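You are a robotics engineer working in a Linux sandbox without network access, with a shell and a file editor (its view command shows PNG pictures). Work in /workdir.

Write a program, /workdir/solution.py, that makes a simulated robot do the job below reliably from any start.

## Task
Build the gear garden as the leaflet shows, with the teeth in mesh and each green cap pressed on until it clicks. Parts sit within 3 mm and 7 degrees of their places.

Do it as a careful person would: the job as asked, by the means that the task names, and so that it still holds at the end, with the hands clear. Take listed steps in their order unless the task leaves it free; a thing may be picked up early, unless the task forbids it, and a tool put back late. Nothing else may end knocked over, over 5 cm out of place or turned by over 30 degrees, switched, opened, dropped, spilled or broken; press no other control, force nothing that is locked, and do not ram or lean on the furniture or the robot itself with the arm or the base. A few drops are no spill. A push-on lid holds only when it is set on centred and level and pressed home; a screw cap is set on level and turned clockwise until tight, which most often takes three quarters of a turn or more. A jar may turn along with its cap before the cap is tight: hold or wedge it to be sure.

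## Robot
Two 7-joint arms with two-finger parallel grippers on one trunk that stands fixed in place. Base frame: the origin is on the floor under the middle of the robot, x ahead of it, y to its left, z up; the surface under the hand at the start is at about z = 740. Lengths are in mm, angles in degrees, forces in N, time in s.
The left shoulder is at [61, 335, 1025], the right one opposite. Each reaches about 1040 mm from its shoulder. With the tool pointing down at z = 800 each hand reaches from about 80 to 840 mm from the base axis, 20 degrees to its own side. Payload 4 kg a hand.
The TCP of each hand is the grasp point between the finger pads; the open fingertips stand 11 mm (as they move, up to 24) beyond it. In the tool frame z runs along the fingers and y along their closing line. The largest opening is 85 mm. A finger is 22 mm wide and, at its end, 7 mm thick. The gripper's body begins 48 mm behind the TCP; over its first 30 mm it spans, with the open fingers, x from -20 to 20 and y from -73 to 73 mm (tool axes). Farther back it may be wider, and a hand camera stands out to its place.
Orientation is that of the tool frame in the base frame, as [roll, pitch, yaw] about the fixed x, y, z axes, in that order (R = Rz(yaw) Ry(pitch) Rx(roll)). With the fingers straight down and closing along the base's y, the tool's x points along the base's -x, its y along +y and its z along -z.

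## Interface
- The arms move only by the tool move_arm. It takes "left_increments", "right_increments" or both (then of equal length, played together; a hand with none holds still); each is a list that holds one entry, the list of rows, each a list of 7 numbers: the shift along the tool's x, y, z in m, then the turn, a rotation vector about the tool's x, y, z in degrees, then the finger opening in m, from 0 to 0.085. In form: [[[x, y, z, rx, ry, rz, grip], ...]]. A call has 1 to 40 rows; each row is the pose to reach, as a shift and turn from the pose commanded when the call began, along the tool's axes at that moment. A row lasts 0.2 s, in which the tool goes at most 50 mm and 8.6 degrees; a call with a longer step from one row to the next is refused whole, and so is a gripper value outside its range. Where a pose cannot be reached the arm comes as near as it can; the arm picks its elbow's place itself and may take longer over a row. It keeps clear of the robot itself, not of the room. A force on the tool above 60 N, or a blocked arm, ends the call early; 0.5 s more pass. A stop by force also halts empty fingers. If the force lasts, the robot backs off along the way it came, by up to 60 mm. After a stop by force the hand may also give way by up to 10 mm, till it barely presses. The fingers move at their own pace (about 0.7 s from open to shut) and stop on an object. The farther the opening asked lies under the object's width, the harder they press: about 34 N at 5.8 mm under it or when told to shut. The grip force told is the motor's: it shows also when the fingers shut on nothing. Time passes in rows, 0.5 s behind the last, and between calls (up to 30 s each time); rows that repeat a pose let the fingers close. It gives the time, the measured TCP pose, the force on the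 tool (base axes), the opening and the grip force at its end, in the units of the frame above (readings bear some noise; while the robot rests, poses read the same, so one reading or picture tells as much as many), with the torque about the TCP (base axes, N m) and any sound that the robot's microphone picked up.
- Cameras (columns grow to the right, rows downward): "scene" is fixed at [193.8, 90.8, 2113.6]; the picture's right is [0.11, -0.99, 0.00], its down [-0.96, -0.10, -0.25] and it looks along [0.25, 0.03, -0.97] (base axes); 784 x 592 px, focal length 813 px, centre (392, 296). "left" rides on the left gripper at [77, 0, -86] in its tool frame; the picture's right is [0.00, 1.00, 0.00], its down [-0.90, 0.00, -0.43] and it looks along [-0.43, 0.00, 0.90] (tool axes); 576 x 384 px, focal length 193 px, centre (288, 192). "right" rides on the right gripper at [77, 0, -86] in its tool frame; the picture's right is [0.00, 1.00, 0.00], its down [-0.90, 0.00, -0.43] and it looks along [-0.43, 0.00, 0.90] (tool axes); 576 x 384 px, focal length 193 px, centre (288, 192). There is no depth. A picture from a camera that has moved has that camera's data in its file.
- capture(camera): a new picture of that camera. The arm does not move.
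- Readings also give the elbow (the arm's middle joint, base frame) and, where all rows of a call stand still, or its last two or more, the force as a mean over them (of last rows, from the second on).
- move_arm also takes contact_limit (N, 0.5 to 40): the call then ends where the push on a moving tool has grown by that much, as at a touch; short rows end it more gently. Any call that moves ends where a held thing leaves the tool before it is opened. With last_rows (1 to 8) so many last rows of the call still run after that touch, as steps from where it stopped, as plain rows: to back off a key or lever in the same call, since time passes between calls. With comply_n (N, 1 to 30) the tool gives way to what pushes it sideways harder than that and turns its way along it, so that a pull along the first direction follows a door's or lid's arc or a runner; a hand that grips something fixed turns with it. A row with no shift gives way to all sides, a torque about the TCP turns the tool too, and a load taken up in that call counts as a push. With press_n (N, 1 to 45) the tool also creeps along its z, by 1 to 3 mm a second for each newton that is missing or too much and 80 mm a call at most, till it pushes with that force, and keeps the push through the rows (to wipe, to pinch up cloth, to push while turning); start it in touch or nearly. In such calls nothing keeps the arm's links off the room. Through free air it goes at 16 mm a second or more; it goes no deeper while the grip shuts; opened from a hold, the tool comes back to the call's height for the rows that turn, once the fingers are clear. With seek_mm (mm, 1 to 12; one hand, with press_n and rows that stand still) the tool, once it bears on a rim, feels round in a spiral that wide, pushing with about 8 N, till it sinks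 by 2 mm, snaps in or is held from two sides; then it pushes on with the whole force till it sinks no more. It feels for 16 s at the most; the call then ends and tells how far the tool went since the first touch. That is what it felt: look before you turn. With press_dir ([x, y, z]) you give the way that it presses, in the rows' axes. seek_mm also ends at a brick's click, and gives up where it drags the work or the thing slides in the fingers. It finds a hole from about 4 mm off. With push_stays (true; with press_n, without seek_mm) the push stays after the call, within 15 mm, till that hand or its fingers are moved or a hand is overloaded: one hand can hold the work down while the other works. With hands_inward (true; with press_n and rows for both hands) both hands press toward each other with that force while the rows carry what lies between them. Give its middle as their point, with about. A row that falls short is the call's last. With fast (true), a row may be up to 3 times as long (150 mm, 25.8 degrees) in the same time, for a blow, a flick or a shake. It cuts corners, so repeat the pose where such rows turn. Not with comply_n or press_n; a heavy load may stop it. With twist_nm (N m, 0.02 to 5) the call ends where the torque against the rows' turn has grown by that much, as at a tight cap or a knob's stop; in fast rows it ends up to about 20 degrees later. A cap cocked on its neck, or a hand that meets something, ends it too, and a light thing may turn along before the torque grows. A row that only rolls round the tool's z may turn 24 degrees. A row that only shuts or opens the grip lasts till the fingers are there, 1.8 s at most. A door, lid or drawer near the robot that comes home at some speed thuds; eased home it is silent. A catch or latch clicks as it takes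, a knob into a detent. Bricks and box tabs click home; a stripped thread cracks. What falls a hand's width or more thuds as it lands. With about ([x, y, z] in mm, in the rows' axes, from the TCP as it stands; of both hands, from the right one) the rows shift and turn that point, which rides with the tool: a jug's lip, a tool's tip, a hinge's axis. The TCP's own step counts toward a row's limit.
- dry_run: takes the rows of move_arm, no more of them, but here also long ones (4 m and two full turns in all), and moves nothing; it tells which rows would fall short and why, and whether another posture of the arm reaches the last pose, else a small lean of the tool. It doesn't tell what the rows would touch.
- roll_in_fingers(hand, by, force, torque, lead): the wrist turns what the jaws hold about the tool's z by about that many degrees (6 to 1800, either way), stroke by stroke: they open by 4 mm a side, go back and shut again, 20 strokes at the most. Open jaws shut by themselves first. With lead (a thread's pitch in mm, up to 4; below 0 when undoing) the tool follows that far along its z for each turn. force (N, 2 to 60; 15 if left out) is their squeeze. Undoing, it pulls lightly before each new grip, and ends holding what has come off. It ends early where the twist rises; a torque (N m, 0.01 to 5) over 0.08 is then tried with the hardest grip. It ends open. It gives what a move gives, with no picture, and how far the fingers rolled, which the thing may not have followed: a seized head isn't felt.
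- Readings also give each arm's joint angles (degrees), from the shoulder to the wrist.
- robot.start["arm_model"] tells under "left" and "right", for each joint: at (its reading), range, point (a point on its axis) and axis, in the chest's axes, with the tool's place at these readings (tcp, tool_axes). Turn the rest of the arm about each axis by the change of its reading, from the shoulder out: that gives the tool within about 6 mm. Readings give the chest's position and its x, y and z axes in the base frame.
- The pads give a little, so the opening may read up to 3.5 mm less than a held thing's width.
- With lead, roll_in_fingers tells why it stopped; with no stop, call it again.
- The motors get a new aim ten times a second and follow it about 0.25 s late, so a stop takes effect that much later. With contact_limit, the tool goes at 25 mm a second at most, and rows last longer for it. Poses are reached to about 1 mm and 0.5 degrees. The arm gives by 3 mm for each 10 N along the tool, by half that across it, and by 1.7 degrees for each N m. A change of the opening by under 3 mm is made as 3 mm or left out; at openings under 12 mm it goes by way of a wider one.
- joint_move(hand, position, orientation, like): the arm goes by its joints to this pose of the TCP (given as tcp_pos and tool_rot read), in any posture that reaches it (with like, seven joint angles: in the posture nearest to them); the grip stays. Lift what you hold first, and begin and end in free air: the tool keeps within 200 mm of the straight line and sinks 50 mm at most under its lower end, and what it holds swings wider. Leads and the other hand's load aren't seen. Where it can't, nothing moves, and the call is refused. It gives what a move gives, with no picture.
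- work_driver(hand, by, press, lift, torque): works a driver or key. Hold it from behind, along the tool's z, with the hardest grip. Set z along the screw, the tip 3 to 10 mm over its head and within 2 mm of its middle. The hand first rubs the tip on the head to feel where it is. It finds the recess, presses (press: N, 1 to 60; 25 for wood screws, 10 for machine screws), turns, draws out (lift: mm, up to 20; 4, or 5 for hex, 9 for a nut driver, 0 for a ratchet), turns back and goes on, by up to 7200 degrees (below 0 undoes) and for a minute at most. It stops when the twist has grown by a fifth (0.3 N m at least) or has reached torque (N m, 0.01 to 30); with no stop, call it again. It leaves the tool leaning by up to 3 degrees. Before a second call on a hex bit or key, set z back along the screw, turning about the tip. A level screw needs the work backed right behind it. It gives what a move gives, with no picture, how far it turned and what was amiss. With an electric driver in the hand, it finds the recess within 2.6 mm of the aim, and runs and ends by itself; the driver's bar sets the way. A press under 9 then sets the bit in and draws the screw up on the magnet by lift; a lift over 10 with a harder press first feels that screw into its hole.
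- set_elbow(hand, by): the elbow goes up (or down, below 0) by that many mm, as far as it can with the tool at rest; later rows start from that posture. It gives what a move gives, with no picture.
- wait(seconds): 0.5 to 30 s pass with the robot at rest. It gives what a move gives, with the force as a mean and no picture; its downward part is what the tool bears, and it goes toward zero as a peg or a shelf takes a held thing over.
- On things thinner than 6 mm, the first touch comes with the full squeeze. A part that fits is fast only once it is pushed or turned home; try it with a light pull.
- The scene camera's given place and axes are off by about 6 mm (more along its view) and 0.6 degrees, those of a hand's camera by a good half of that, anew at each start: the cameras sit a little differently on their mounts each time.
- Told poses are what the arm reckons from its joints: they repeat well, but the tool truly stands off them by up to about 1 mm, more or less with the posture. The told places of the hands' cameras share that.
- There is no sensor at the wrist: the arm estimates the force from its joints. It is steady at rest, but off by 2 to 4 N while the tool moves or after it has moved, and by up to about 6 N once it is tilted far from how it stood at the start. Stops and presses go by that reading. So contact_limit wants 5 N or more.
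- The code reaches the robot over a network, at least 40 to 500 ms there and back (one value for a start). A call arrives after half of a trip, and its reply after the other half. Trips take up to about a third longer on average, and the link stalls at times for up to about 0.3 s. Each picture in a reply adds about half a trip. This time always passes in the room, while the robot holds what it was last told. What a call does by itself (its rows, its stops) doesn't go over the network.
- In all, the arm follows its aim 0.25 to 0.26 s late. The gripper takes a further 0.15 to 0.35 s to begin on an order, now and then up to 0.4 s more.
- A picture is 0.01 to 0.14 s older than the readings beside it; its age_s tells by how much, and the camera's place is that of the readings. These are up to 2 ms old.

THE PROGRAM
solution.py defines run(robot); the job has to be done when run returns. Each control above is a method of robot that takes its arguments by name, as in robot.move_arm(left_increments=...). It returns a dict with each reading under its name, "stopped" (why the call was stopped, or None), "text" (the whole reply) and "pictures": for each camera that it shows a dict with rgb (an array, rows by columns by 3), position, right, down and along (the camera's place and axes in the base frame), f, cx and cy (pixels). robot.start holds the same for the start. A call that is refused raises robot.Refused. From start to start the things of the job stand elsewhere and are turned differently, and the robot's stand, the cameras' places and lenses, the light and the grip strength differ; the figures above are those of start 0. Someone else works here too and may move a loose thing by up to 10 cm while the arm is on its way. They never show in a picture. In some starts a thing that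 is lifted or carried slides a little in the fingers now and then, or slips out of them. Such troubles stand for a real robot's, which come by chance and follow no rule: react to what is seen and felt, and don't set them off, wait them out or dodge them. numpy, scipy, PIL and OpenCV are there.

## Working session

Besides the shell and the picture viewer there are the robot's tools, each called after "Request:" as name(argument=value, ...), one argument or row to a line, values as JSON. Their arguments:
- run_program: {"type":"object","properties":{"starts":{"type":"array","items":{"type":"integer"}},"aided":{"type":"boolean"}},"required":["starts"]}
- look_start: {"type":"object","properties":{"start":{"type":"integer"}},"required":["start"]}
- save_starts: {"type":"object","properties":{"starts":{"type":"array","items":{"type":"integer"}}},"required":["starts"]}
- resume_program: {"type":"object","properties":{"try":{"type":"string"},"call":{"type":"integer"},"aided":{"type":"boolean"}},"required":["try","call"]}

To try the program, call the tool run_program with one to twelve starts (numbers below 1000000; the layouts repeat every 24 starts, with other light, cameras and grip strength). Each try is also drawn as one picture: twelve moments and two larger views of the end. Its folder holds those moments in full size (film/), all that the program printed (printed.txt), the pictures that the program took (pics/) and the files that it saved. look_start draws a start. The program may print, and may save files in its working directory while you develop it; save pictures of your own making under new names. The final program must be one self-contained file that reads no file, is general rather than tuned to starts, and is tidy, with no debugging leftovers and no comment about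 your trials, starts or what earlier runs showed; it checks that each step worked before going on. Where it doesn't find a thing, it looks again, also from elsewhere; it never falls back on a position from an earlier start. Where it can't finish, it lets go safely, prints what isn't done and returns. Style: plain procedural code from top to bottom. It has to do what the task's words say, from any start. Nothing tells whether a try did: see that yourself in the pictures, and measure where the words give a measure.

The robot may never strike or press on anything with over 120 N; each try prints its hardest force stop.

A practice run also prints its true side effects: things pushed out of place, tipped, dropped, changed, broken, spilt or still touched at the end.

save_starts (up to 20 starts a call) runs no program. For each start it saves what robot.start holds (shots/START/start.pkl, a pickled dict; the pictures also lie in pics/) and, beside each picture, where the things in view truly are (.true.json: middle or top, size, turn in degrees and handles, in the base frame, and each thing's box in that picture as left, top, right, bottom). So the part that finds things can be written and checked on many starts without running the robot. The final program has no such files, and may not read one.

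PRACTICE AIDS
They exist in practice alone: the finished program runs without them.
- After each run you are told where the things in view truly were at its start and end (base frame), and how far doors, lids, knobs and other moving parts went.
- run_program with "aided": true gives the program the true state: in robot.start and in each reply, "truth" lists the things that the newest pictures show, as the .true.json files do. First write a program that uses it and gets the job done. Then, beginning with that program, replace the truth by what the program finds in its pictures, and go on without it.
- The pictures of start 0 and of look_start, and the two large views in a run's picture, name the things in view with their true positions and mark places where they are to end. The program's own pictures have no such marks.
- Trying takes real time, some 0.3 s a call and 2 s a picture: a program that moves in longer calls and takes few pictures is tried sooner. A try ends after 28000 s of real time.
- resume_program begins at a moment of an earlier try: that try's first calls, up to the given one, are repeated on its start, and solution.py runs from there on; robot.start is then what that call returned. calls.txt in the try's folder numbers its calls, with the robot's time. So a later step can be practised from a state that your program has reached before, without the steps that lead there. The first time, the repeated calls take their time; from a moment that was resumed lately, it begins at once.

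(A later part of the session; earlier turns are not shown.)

View /workdir/dev/m.png

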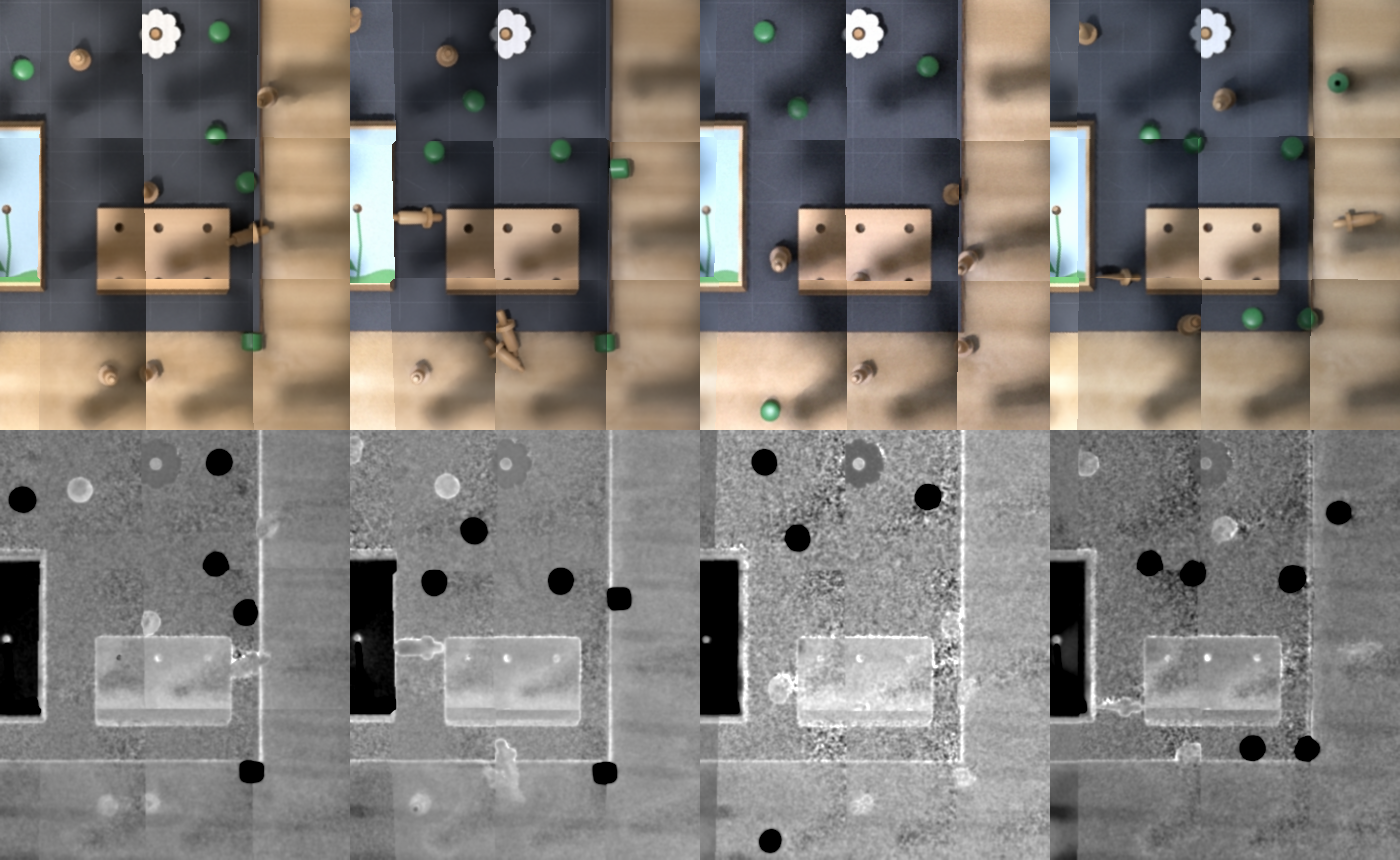

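```bash
cd /workdir && ls -la . src dev runs | head -100 && cat src/a_head.py src/b_motion.py
```

```text
.:
total 52
drwxr-xr-x  8 agent agent  4096 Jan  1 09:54 .
drwxr-xr-x 22 root  root   4096 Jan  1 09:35 ..
drwxr-xr-x  2 agent agent  4096 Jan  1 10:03 dev
drwxr-xr-x  2 agent agent  4096 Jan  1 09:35 pics
drwxr-xr-x 14 agent agent  4096 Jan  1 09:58 runs
drwxr-xr-x 26 agent agent  4096 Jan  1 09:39 shots
-rw-r--r--  1 agent agent 17376 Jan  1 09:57 solution.py
drwxr-xr-x  2 agent agent  4096 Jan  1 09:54 src
drwxr-xr-x  3 agent agent  4096 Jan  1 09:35 start0

dev:
total 21532
drwxr-xr-x 2 agent agent    4096 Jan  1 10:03 .
drwxr-xr-x 8 agent agent    4096 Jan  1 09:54 ..
-rw-r--r-- 1 agent agent 1960518 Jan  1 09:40 c1.png
-rw-r--r-- 1 agent agent 2032057 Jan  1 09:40 c2.png
-rw-r--r-- 1 agent agent    1890 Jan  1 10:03 common.py
-rw-r--r-- 1 agent agent     200 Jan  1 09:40 crop.py
-rw-r--r-- 1 agent agent     709 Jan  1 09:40 e1.py
-rw-r--r-- 1 agent agent    1366 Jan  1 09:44 e2.py
-rw-r--r-- 1 agent agent    1437 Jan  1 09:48 e3.py
-rw-r--r-- 1 agent agent    2094 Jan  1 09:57 e4.py
-rw-r--r-- 1 agent agent   18447 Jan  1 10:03 full.py
-rw-r--r-- 1 agent agent    1629 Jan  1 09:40 lib0.py
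-rw-r--r-- 1 agent agent 1592724 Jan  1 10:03 m.png
-rw-r--r-- 1 agent agent     613 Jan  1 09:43 mont.py
-rw-r--r-- 1 agent agent     607 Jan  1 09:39 sheet.py
-rw-r--r-- 1 agent agent 4058177 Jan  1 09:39 sheet0.png
-rw-r--r-- 1 agent agent 4117355 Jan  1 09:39 sheet1.png
-rw-r--r-- 1 agent agent 4079927 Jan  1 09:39 sheet2.png
-rw-r--r-- 1 agent agent 4075045 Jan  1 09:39 sheet3.png
-rw-r--r-- 1 agent agent     601 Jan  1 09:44 t1.py
-rw-r--r-- 1 agent agent    2476 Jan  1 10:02 t10.py
-rw-r--r-- 1 agent agent     694 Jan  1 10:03 t11.py
-rw-r--r-- 1 agent agent     625 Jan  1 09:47 t2.py
-rw-r--r-- 1 agent agent    3348 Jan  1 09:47 t3.py
-rw-r--r-- 1 agent agent    1016 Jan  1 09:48 t4.py
-rw-r--r-- 1 agent agent     836 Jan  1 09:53 t5.py
-rw-r--r-- 1 agent agent     439 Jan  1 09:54 t6.py
-rw-r--r-- 1 agent agent     664 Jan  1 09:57 t7.py
-rw-r--r-- 1 agent agent    1429 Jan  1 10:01 t8.py
-rw-r--r-- 1 agent agent     555 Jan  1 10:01 t9.py
-rw-r--r-- 1 agent agent     514 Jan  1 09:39 truth.py
-rw-r--r-- 1 agent agent    1651 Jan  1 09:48 vl.py

runs:
total 56
drwxr-xr-x 14 agent agent 4096 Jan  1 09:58 .
drwxr-xr-x  8 agent agent 4096 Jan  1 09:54 ..
drwxr-xr-x  3 agent agent 4096 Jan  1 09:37 002_start1
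drwxr-xr-x  4 agent agent 4096 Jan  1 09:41 004_start0
drwxr-xr-x  4 agent agent 4096 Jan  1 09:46 005_start0
drwxr-xr-x  4 agent agent 4096 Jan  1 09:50 006_start0
drwxr-xr-x  4 agent agent 4096 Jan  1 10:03 007_start10
drwxr-xr-x  4 agent agent 4096 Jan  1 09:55 007_start9
drwxr-xr-x  4 agent agent 4096 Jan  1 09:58 008_start14
drwxr-xr-x  4 agent agent 4096 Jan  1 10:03 008_start19
drwxr-xr-x  4 agent agent 4096 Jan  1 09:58 008_start2
drwxr-xr-x  4 agent agent 4096 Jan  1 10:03 008_start23
drwxr-xr-x  4 agent agent 4096 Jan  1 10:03 008_start4
drwxr-xr-x  4 agent agent 4096 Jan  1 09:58 008_start9

src:
total 32
drwxr-xr-x 2 agent agent 4096 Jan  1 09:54 .
drwxr-xr-x 8 agent agent 4096 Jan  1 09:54 ..
-rw-r--r-- 1 agent agent 2780 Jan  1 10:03 a_head.py
-rw-r--r-- 1 agent agent 6525 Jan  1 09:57 b_motion.py
-rw-r--r-- 1 agent agent 3362 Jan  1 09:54 c_camera.py
-rw-r--r-- 1 agent agent 5780 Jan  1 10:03 d_board.py
"""Builds the gear garden: six axles, six gears in mesh, the daisy and six caps.

Lengths are in mm and angles in degrees. A pose is a pair (position, rotation matrix).
A part's own frame has its origin in the middle of its foot and z along its axis.
"""
import cv2
import numpy as np
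from scipy import ndimage
from scipy.optimize import least_squares
from scipy.spatial.transform import Rotation

HANDS = ("left", "right")
UP = np.array([0.0, 0.0, 1.0])

# The robot.
UPPER_ARM, FOREARM, WRIST_TO_TCP = 420.7, 314.5, 309.0
CAMERA_AT = np.array([77.0, 0.0, -86.0])
CAMERA_AXES = np.array([[0.0, -0.9027, -0.4303], [1.0, 0.0, 0.0], [0.0, -0.4303, 0.9027]])
TOOL_DOWN = np.diag([-1.0, 1.0, -1.0])
# Three edges of an open finger's pad that the hand camera sees against the background (tool axes).
PAD_EDGES = np.array([[[9.3, 43.8, 10], [9.3, 47.5, 10]], [[8, 42.36, 10], [-6, 42.36, 10]],
                      [[-10.5, 42.63, 5], [-10.5, 42.63, -20]]])

# The kit. Holes are given from the board's middle; x runs from the grass to the sky.
BOARD_SIZE, GRASS_LENGTH = (160.0, 280.0), 272.0
BOARD_HEIGHT, MAT_HEIGHT = 22.0, 9.0
HOLES = np.array([[-10.0, 103.05], [28.95, 70.1], [13.1, 26.9], [42.65, -8.3], [21.15, -54.45], [-5.1, -103.75]])
HOLE_RADIUS = 4.0

state = {}


class Trouble(Exception):
    """A step went wrong; the hands have to be freed and the scene looked at again."""


# ---------------------------------------------------------------- geometry

def unit(v):
    v = np.asarray(v, float)
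    return v / np.maximum(np.linalg.norm(v, axis=-1, keepdims=True), 1e-9)


def turn(vector):
    return Rotation.from_rotvec(np.asarray(vector, float), degrees=True).as_matrix()


def turn_vector(matrix):
    return Rotation.from_matrix(matrix).as_rotvec(degrees=True)


def wrap(angle, period=360.0):
    return (angle + period / 2) % period - period / 2


def heading(v):
    return float(np.degrees(np.arctan2(v[1], v[0])))


def level(angle):
    return np.array([np.cos(np.radians(angle)), np.sin(np.radians(angle)), 0.0])


def angle_between(a, b):
    return float(np.degrees(np.arccos(np.clip(np.dot(unit(a), unit(b)), -1, 1))))


def swing(a, b):
    """The shortest rotation vector that takes direction a to direction b."""
    axis = np.cross(a, b)
    if np.linalg.norm(axis) < 1e-9:
        axis = np.cross(a, [0.36, 0.48, 0.8])
    return unit(axis) * angle_between(a, b)


def compose(a, b):
    return a[0] + a[1] @ b[0], a[1] @ b[1]


def invert(a):
    return -a[1].T @ a[0], a[1].T


def raised(pose, by):
    return pose[0] + by * UP, pose[1]


def tool_axes(camera_side, lean=0.0):
    """Tool axes with the camera towards that heading; a positive lean lifts the camera."""
    return turn(UP * (camera_side - 180)) @ turn([0, lean, 0]) @ TOOL_DOWN


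# ---------------------------------------------------------------- arms

def tip_depth(gap):
    """How far the fingertips stand beyond the TCP at that opening."""
    return float(np.interp(gap, [0, 12, 24, 40, 55, 70, 85], [24.2, 24.5, 24.2, 22.8, 20.0, 16.2, 11.1]))


def measured(hand):
    reply = state["reply"]
    return (np.array(reply[hand + "_tcp_pos"], float),
            Rotation.from_euler("xyz", reply[hand + "_tool_rot"], degrees=True).as_matrix())


def gap_of(hand):
    return float(state["reply"][hand + "_finger_gap"])


def force_on(hand):
    return np.array(state["reply"][hand + "_force"], float)


def begin(robot):
    state.clear()
    state.update(robot=robot, reply=robot.start, parts=[], fixtures=[], clutter=[])
    for hand in HANDS:
        chest = np.array(robot.start["chest position"], float)
        state[hand] = dict(aim=measured(hand), trust=1, grip=85.0, mount=np.zeros(6),
                           shoulder=chest + robot.start["arm_model"][hand]["point"][1],
                           side=1.0 if hand == "left" else -1.0)


def posture(hand, pose):
    """Reach, wrist bend and wrist twist that the arm needs for a pose, with its elbow up."""
    arm = state[hand]
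    z = pose[1][:, 2]
    line = pose[0] - WRIST_TO_TCP * z - arm["shoulder"]
    reach = np.linalg.norm(line)
    along = line / reach
    span = np.clip(reach, 200.0, UPPER_ARM + FOREARM - 1)
    lift = unit(UP - along[2] * along)
    ahead = (UPPER_ARM ** 2 - FOREARM ** 2 + span ** 2) / (2 * span)
    elbow = ahead * along + np.sqrt(UPPER_ARM ** 2 - ahead ** 2) * lift
    forearm = unit(span * along - elbow)
    hinge = unit(np.cross(z, forearm))
    twist = np.degrees(np.arctan2(hinge @ pose[1][:, 0], hinge @ pose[1][:, 1]))
    return reach, angle_between(forearm, z), float(twist)


def strain(hand, pose):
    """Zero for an easy pose, above one for a pose that the arm should not be asked for."""
    reach, bend, twist = posture(hand, pose)
    return max(0.0, (reach - 690) / 32, (400 - reach) / 90, (bend - 95) / 17, (45 - bend) / 28,
               (abs(twist) - 110) / 40)


def path_between(hand, start, twist, goal, step, turn_step):
    """Poses along a straight line; the tool turns the way round that the wrist allows."""
    tilts, yaws = [], []
    for pose in (start, goal):
        tilts.append(swing(-UP, pose[1][:, 2]))
        yaws.append(heading((turn(-tilts[-1]) @ pose[1])[:, 0]))
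    shoulder = state[hand]["shoulder"]
    sweep = wrap(heading(goal[0] - shoulder) - heading(start[0] - shoulder))
    yaw = wrap(yaws[1] - yaws[0])
    if abs(yaw) > 25:
        expected = twist - posture(hand, goal)[2] + sweep
        yaw = expected + wrap(yaw - expected)
    tilt = tilts[1] - tilts[0]
    count = int(np.ceil(max(1e-3, np.linalg.norm(goal[0] - start[0]) / step,
                            np.hypot(np.linalg.norm(tilt), yaw) / turn_step)))
    poses = [(start[0] + t * (goal[0] - start[0]),
              turn(tilts[0] + t * tilt) @ turn(UP * (yaws[0] + t * yaw - 180)) @ TOOL_DOWN)
             for t in np.arange(1, count + 1) / count]
    return poses, twist + sweep - yaw


def path_through(hand, goals, step, turn_step):
    start = state[hand]["aim"]
    twist = state[hand]["side"] * state["reply"][hand + "_joint angles"][6]
    poses = []
    for goal in goals:
        leg, twist = path_between(hand, start, twist, goal, step, turn_step)
        poses += leg
        start = goal
    return poses


def rows_for(hand, poses):
    arm = state[hand]
    origin, axes = arm["aim"]
    return [[[float(v) for v in (*(axes.T @ (p - origin) / 1000), *turn_vector(axes.T @ r), arm["grip"] / 1000)]
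             for p, r in poses]]


def send(hand, poses, free, **options):
    """One call of move_arm, keeping track of the pose that the arm is aiming at."""
    arm = state[hand]
    reply = state["robot"].move_arm(**{hand + "_increments": rows_for(hand, poses)}, **options)
    state["reply"] = reply
    aim, now = poses[-1], measured(hand)
    if reply["stopped"] or "press_n" in options or "comply_n" in options:
        arm["aim"], arm["trust"] = now, 0
    elif free and (arm["trust"] == 0 or np.linalg.norm(now[0] - aim[0]) < 2.5):
        arm["trust"] = min(arm["trust"] + 1, 3)
        share = 1 / arm["trust"]
        arm["aim"] = aim[0] + share * (now[0] - aim[0]), turn(share * turn_vector(now[1] @ aim[1].T)) @ aim[1]
    else:
        arm["aim"] = aim
    return reply


def move(hand, *goals, grip=None, step=45.0, turn_step=8.0):
    """Moves through free air and checks that the hand has arrived."""
    if grip is not None:
        state[hand]["grip"] = float(np.clip(grip, 0, 85))
    poses = path_through(hand, goals, step, turn_step) + [goals[-1]]
    for first in range(0, len(poses), 40):
        reply = send(hand, poses[first:first + 40], first + 40 >= len(poses))
        if reply["stopped"]:
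            raise Trouble("the %s hand was stopped: %s" % (hand, reply["stopped"]))
    for _ in range(2):
        if np.linalg.norm(measured(hand)[0] - goals[-1][0]) < 2:
            return
        send(hand, path_through(hand, goals[-1:], step, turn_step) + [goals[-1]], True)
    if np.linalg.norm(measured(hand)[0] - goals[-1][0]) > 3:
        raise Trouble("the %s hand fell short of its goal" % hand)


def can_follow(hand, goals):
    """Asks the robot whether the arm could go through these poses."""
    poses = path_through(hand, goals, 250.0, 45.0)
    try:
        reply = state["robot"].dry_run(**{hand + "_increments": rows_for(hand, poses)})
    except state["robot"].Refused:
        return False
    return "fall short" not in reply["text"]


def set_grip(hand, gap):
    state[hand]["grip"] = float(np.clip(gap, 0, 85))
    return send(hand, [state[hand]["aim"]] * 3, False)


def rest_pose(hand):
    shoulder, side = state[hand]["shoulder"], state[hand]["side"]
    return shoulder + [400, 70 * side + 50, -25], tool_axes(0)


def reset_posture(hand):
    """Takes an empty hand to its resting pose by the joints, so that the elbow ends up on top."""
    position, axes = rest_pose(hand)
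    angles = Rotation.from_matrix(axes).as_euler("xyz", degrees=True)
    try:
        state["reply"] = state["robot"].joint_move(
            hand=hand, position=[float(v) for v in position], orientation=[float(v) for v in angles],
            like=[0.0, 10.0, 0.0, 110.0, 0.0, 60.0, 0.0])
    except state["robot"].Refused:
        return False
    state[hand].update(aim=measured(hand), trust=1)
    return not state["reply"]["stopped"]
```

```bash
cd /workdir && cat src/c_camera.py src/d_board.py dev/e4.py dev/common.py
```

```text
# ---------------------------------------------------------------- cameras

def place_camera(view, mount):
    position, axes = view["tool"]
    view["at"] = position + axes @ (CAMERA_AT + mount[:3])
    view["axes"] = axes @ CAMERA_AXES @ turn(mount[3:])
    return view


def make_view(hand, picture, tool, gap):
    view = dict(hand=hand, rgb=np.asarray(picture["rgb"], np.uint8), f=float(picture["f"]), tool=tool, gap=gap,
                centre=np.array([picture["cx"] - 0.5, picture["cy"] - 0.5]))
    return place_camera(view, state[hand]["mount"])


def take_view(hand):
    picture = state["robot"].capture(camera=hand)["pictures"][hand]
    return make_view(hand, picture, measured(hand), gap_of(hand))


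def project(view, points):
    q = (points - view["at"]) @ view["axes"]
    return q[..., :2] / np.maximum(q[..., 2:], 1.0) * view["f"] + view["centre"]


def on_plane(view, pixels, z):
    """Where the rays through these pixels meet the level z."""
    flat = (np.asarray(pixels, float) - view["centre"]) / view["f"]
    rays = np.concatenate([flat, np.ones(flat.shape[:-1] + (1,))], -1) @ view["axes"].T
    return view["at"] + rays * ((z - view["at"][2]) / np.minimum(rays[..., 2:], -1e-3))


def sample(image, pixels):
    """The image at any array of pixel positions."""
    flat = np.asarray(pixels, np.float32).reshape(-1, 2)
    count = len(flat)
    flat = np.concatenate([flat, np.zeros((-count % 512, 2), np.float32)]).reshape(-1, 512, 2)
    values = cv2.remap(image, flat, None, cv2.INTER_LINEAR, borderMode=cv2.BORDER_REPLICATE)
    return values.reshape((-1,) + image.shape[2:])[:count].reshape(pixels.shape[:-1] + image.shape[2:])


def in_sight(view, points):
    """Which points are inside the picture and not hidden by the hand's own fingers."""
    pixels = project(view, points)
    inside = np.all((pixels > 3) & (pixels < np.array(view["rgb"].shape[1::-1]) - 4), -1)
    position, axes = view["tool"]
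    eye = (view["at"] - position) @ axes
    ray = (points - view["at"]) @ axes
    tip, half = tip_depth(view["gap"]), view["gap"] / 2
    with np.errstate(divide="ignore", invalid="ignore"):
        share = (14 - eye[0]) / ray[..., 0]
        hidden = (share > 0) & (share < 1) & (eye[2] + share * ray[..., 2] < tip - 37)
        for side in (-1, 1):
            near = (np.array([-12, side * (half - 0.6), tip - 40]) - eye) / ray
            far = (np.array([12.5, side * (half + 9), tip + 1.2]) - eye) / ray
            enter = np.minimum(near, far).max(-1)
            hidden |= (enter < np.maximum(near, far).min(-1)) & (enter > 0) & (enter < 1)
    return inside & ~hidden & ((points - view["at"]) @ view["axes"][:, 2] > 20)


def smooth(view):
    if "smooth" not in view:
        view["smooth"] = cv2.GaussianBlur(view["rgb"].astype(np.float32), (0, 0), 0.6)
    return view["smooth"]


def grid_points(low, high, z, pitch):
    x, y = np.meshgrid(np.arange(low[0], high[0], pitch), np.arange(low[1], high[1], pitch), indexing="ij")
    return np.stack([x, y, np.full(x.shape, float(z))], -1)


def camera_pose(target, camera_side, lean, height, ahead=0.0):
    """The tool pose that has the camera that high over a target, which lies `ahead` towards the fingers."""
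    axes = tool_axes(camera_side, lean)
    return np.asarray(target, float) + height * UP + ahead * level(camera_side) - axes @ CAMERA_AT, axes


# ---------------------------------------------------------------- board and calibration

def board_outlines(view, z):
    """Poses that the board may have, judged by the strip of grass along its long side."""
    points = grid_points((250, -450), (950, 750), z, 2.0)
    r, g, b = np.moveaxis(sample(smooth(view), project(view, points)) + 1, -1, 0)
    for greenness in (1.2, 1.1, 1.35):
        grass = in_sight(view, points) & (g > greenness * np.maximum(r, b))
        labels, count = ndimage.label(cv2.morphologyEx(grass.astype(np.uint8), cv2.MORPH_OPEN, np.ones((5, 5))))
        for label in range(1, count + 1):
            middle, size, angle = cv2.minAreaRect(points[labels == label][:, :2].astype(np.float32))
            if abs(max(size) - GRASS_LENGTH) < 20 and min(size) < 50:
                for extra in (0, 180):
                    axes = turn(UP * (angle + extra + (0 if size[0] < size[1] else 90)))
                    yield np.array([*middle, z]) + (BOARD_SIZE[0] / 2 - 4 - min(size) / 2) * axes[:, 0], axes


def board_from_holes(numbers, places):
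    """The level pose of the board that puts these holes at these places."""
    model, places = HOLES[numbers], np.asarray(places)
    a, b = model - model.mean(0), places[:, :2] - places[:, :2].mean(0)
    axes = turn(UP * heading([np.sum(a * b), np.sum(a[:, 0] * b[:, 1] - a[:, 1] * b[:, 0])]))
    return places.mean(0) - axes @ [*model.mean(0), 0], axes


def find_board(view, z):
    for board in board_outlines(view, z):
        found = holes_in(view, board, 12)
        if len(found) >= 4:
            return board_from_holes(list(found), on_plane(view, list(found.values()), z))
    return None


def holes_in(view, board, search):
    pixels = [find_hole(view, place, -board[1][:, 0], search) for place in hole_places(board)]
    return {number: pixel for number, pixel in enumerate(pixels) if pixel is not None}


def hole_places(board):
    return board[0] + np.c_[HOLES, np.zeros(len(HOLES))] @ board[1].T


def find_hole(view, place, stem, search):
    """The pixel of a hole's middle near the given place, or None. Its stem leaves it along `stem`."""
    blue = smooth(view)[..., 2].copy()
    grain = np.linalg.norm(place - view["at"]) / view["f"]
    spokes = np.array([level(a) for a in heading(stem) + np.linspace(45, 315, 25)])
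    radii = np.arange(1.0, HOLE_RADIUS + 1.5 + 2.2 * grain, 0.1)
    shifts = grid_points((-search, -search), (search + 0.1, search + 0.1), 0, 1.0).reshape(-1, 1, 3)
    inner = sample(blue, project(view, place + shifts + 2 * spokes[::2])).max(1)
    outer = sample(blue, project(view, place + shifts + radii[-5] * spokes[::2])).min(1)
    middle = place + shifts[np.argmax((outer - inner) / (outer + 20)), 0]
    basis = np.c_[spokes[:, :2], np.ones(len(spokes))]
    for _ in range(3):
        profile = sample(blue, project(view, middle + spokes[:, None] * radii[:, None]))
        dark, light = profile[:, :5].mean(1), profile[:, -8:].mean(1)
        if np.min(light - dark) < 15:
            return None
        radius = radii[0] + 0.1 * np.clip((light[:, None] - profile) / (light - dark)[:, None], -0.2, 1.2).sum(1)
        circle = np.linalg.lstsq(basis, radius, rcond=None)[0]
        middle = middle + [circle[0], circle[1], 0]
    is_round = np.std(radius - basis @ circle) < 0.1 + 0.2 * grain and abs(circle[2] - HOLE_RADIUS) < 0.4 + 0.5 * grain
    return project(view, middle) if is_round and in_sight(view, middle + 8 * spokes).all() else None


def pad_edges(views, mount):
    """Points on the open fingers' outline, where the pictures show them and the direction across each edge."""
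    edges = np.concatenate([PAD_EDGES, PAD_EDGES * [1, -1, 1]])
    along = np.repeat(edges[:, 1] - edges[:, 0], 6, 0)
    points = np.repeat(edges[:, 0], 6, 0) + along * np.tile(np.linspace(0, 1, 6), 6)[:, None]
    camera = place_camera(dict(views[0], tool=(np.zeros(3), np.eye(3))), mount)
    backdrop = np.percentile([view["rgb"].mean(-1) for view in views], 75, axis=0).astype(np.float32)
    pixels = project(camera, points)
    across = unit(project(camera, points + unit(along)) - pixels)[:, ::-1] * [-1, 1]
    steps = np.arange(-4, 4.01, 0.1)
    profile = sample(cv2.GaussianBlur(backdrop, (0, 0), 0.6), pixels[:, None] + across[:, None] * steps[:, None])
    slope = np.abs(ndimage.gaussian_filter1d(profile, 4, order=1, axis=1))
    return camera, points, pixels + across * steps[slope.argmax(1)][:, None], across


def calibrate(hand, views, board):
    """Finds how the hand's camera sits on its mount, and the board as this arm sees it."""
    mount = np.zeros(6)
    for search, with_pads in ((12, False), (4, False), (3, True)):
        sights = [(view, holes_in(place_camera(view, mount), board, search)) for view in views]
        sights = [(view, list(found), np.array(list(found.values()))) for view, found in sights if found]
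        if len(sights) < 5:
            return None
        camera, points, pixels, across = pad_edges(views, mount)

        def misfit(x):
            holes = hole_places((x[6:9], turn(UP * x[9])))
            errors = [(project(place_camera(view, x[:6]), holes[numbers]) - seen).ravel()
                      for view, numbers, seen in sights]
            pads = np.sum((project(place_camera(camera, x[:6]), points) - pixels) * across, 1)
            return np.concatenate(errors + [with_pads * 1.5 * pads, x[:6] / [30, 30, 30, 4, 4, 4]])

        fit = least_squares(misfit, np.r_[mount, board[0], heading(board[1][:, 0])], loss="cauchy", f_scale=0.6)
        mount, board = fit.x[:6], (fit.x[6:9], turn(UP * fit.x[9]))
    if np.median(np.abs(fit.fun)) > 0.6:
        return None
    state[hand].update(mount=mount, board=board)
    for view in views:
        place_camera(view, mount)
    return board


import pickle
def run(robot):
    LOG=open('log.txt','w')
    begin(robot); out=dict(start={k:v for k,v in robot.start.items() if k not in('pictures',)},over=[],cal=[],survey=[])
    def shot(h,key):
        v=take_view(h); out[key].append(dict(hand=h,pic=dict(rgb=v['rgb'],f=v['f'],cx=288.,cy=192.),tool=v['tool'],gap=v['gap']))
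        print(key,h,np.round(v['tool'][0]),np.round(posture(h,v['tool'])),state['reply'][h+'_joint angles'],file=LOG,flush=True)
        return v
    park={h:rest_pose(h) for h in HANDS}
    for h in HANDS: print('reset',h,reset_posture(h),state['reply'][h+'_joint angles'],state['reply']['time'],state['reply']['stopped'],file=LOG)
    views=[]
    for y in (120,330):
        move('left',camera_pose([620,y,740],0,15,400)); views.append(shot('left','over'))
    board=find_board(views,771.); out['board']=board
    holes=hole_places(board)
    for h in HANDS:
        sh=state[h]['shoulder']; mid=holes[1:5].mean(0) if h=='left' else holes[4:].mean(0)
        az=heading(mid-sh)
        for side,lean,height in ((0,10,190),(65,0,150),(125,0,150),(60,25,150),(0,28,150),(0,-15,150),(-60,25,150),(-65,0,150),(-125,0,150)):
            for back in range(0,200,10):
                p=camera_pose(mid-back*level(az),az+side,lean,height,ahead=height*np.tan(np.radians(18-lean)))
                if posture(h,p)[0]<700: break
            move(h,p); shot(h,'cal')
        up=raised(state[h]['aim'],60); move(h,up)
        ys=board[0][1]+np.array([410,290,170,50,-70] if h=='left' else [-190,-300,-410])
        for i,y in enumerate(ys):
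            for x in (450,590,730)[::1 if i%2 else -1]:
                for lean in range(10,45,5):
                    az=heading(np.array([x,y,0])-sh)
                    p=camera_pose([x,y,740],az,lean,215)
                    if posture(h,p)[0]<715: break
                move(h,p); shot(h,'survey')
        move(h,raised(state[h]['aim'],60),park[h])
    out['scene']=robot.capture(camera='scene'); out['truth']=out['scene'].get('truth'); out['scene']=out['scene']['pictures']['scene']
    pickle.dump(out,open('data.pkl','wb'))
import sys,pickle,types,glob,json,time,os
_src=''.join(open(f).read() for f in sorted(glob.glob('/workdir/src/*.py')))
open('/workdir/dev/full.py','w').write(_src)
from full import *
np.set_printoptions(precision=2,suppress=True,linewidth=220)
def datasets():
    out={}
    for f in sorted(glob.glob('/workdir/runs/*/data.pkl')): out[int(f.split('start')[1].split('/')[0])]=f
    return out
def open_data(f):
    d=pickle.load(open(f,'rb')); begin(types.SimpleNamespace(start=d['start']))
    for k in ('over','cal','survey'): d[k]=[make_view(v['hand'],v['pic'],v['tool'],v['gap']) for v in d[k]]
    return d
def truth_of(s):
    T={}
    for c in ('scene','left','right'):
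        for t in json.load(open(f'/workdir/shots/{s%24}/pics/000_{c}.true.json'))['things']: T[(t['name'],tuple(t['centre']))]=t
    return list(T.values())
def save(ims,cols,f='/workdir/dev/m.png'):
    ims=[np.clip(i,0,255).astype(np.uint8) for i in ims]
    H=max(i.shape[0] for i in ims);W=max(i.shape[1] for i in ims)
    ims=[cv2.copyMakeBorder(i if i.ndim==3 else np.dstack([i]*3),0,H-i.shape[0],0,W-i.shape[1],0) for i in ims]
    while len(ims)%cols: ims.append(ims[0]*0)
    cv2.imwrite(f,np.vstack([np.hstack(ims[i:i+cols]) for i in range(0,len(ims),cols)])[...,::-1])

def prepared(s):
    f=datasets()[s]; d=open_data(f); c=f.replace('data.pkl','cal.pkl')
    if os.path.exists(c):
        for h,(m,b) in pickle.load(open(c,'rb')).items(): state[h].update(mount=m,board=b)
    else:
        b=find_board(d['over'][0],771.)
        for h in HANDS: calibrate(h,[v for v in d['cal']+d['survey'] if v['hand']==h],b)
        pickle.dump({h:(state[h]['mount'],state[h]['board']) for h in HANDS},open(c,'wb'))
    for k in ('over','cal','survey'):
        for v in d[k]: place_camera(v,state[v['hand']]['mount'])
    state['board']=state['left']['board']; state['table']=state['board'][0][2]-31
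    return d
```

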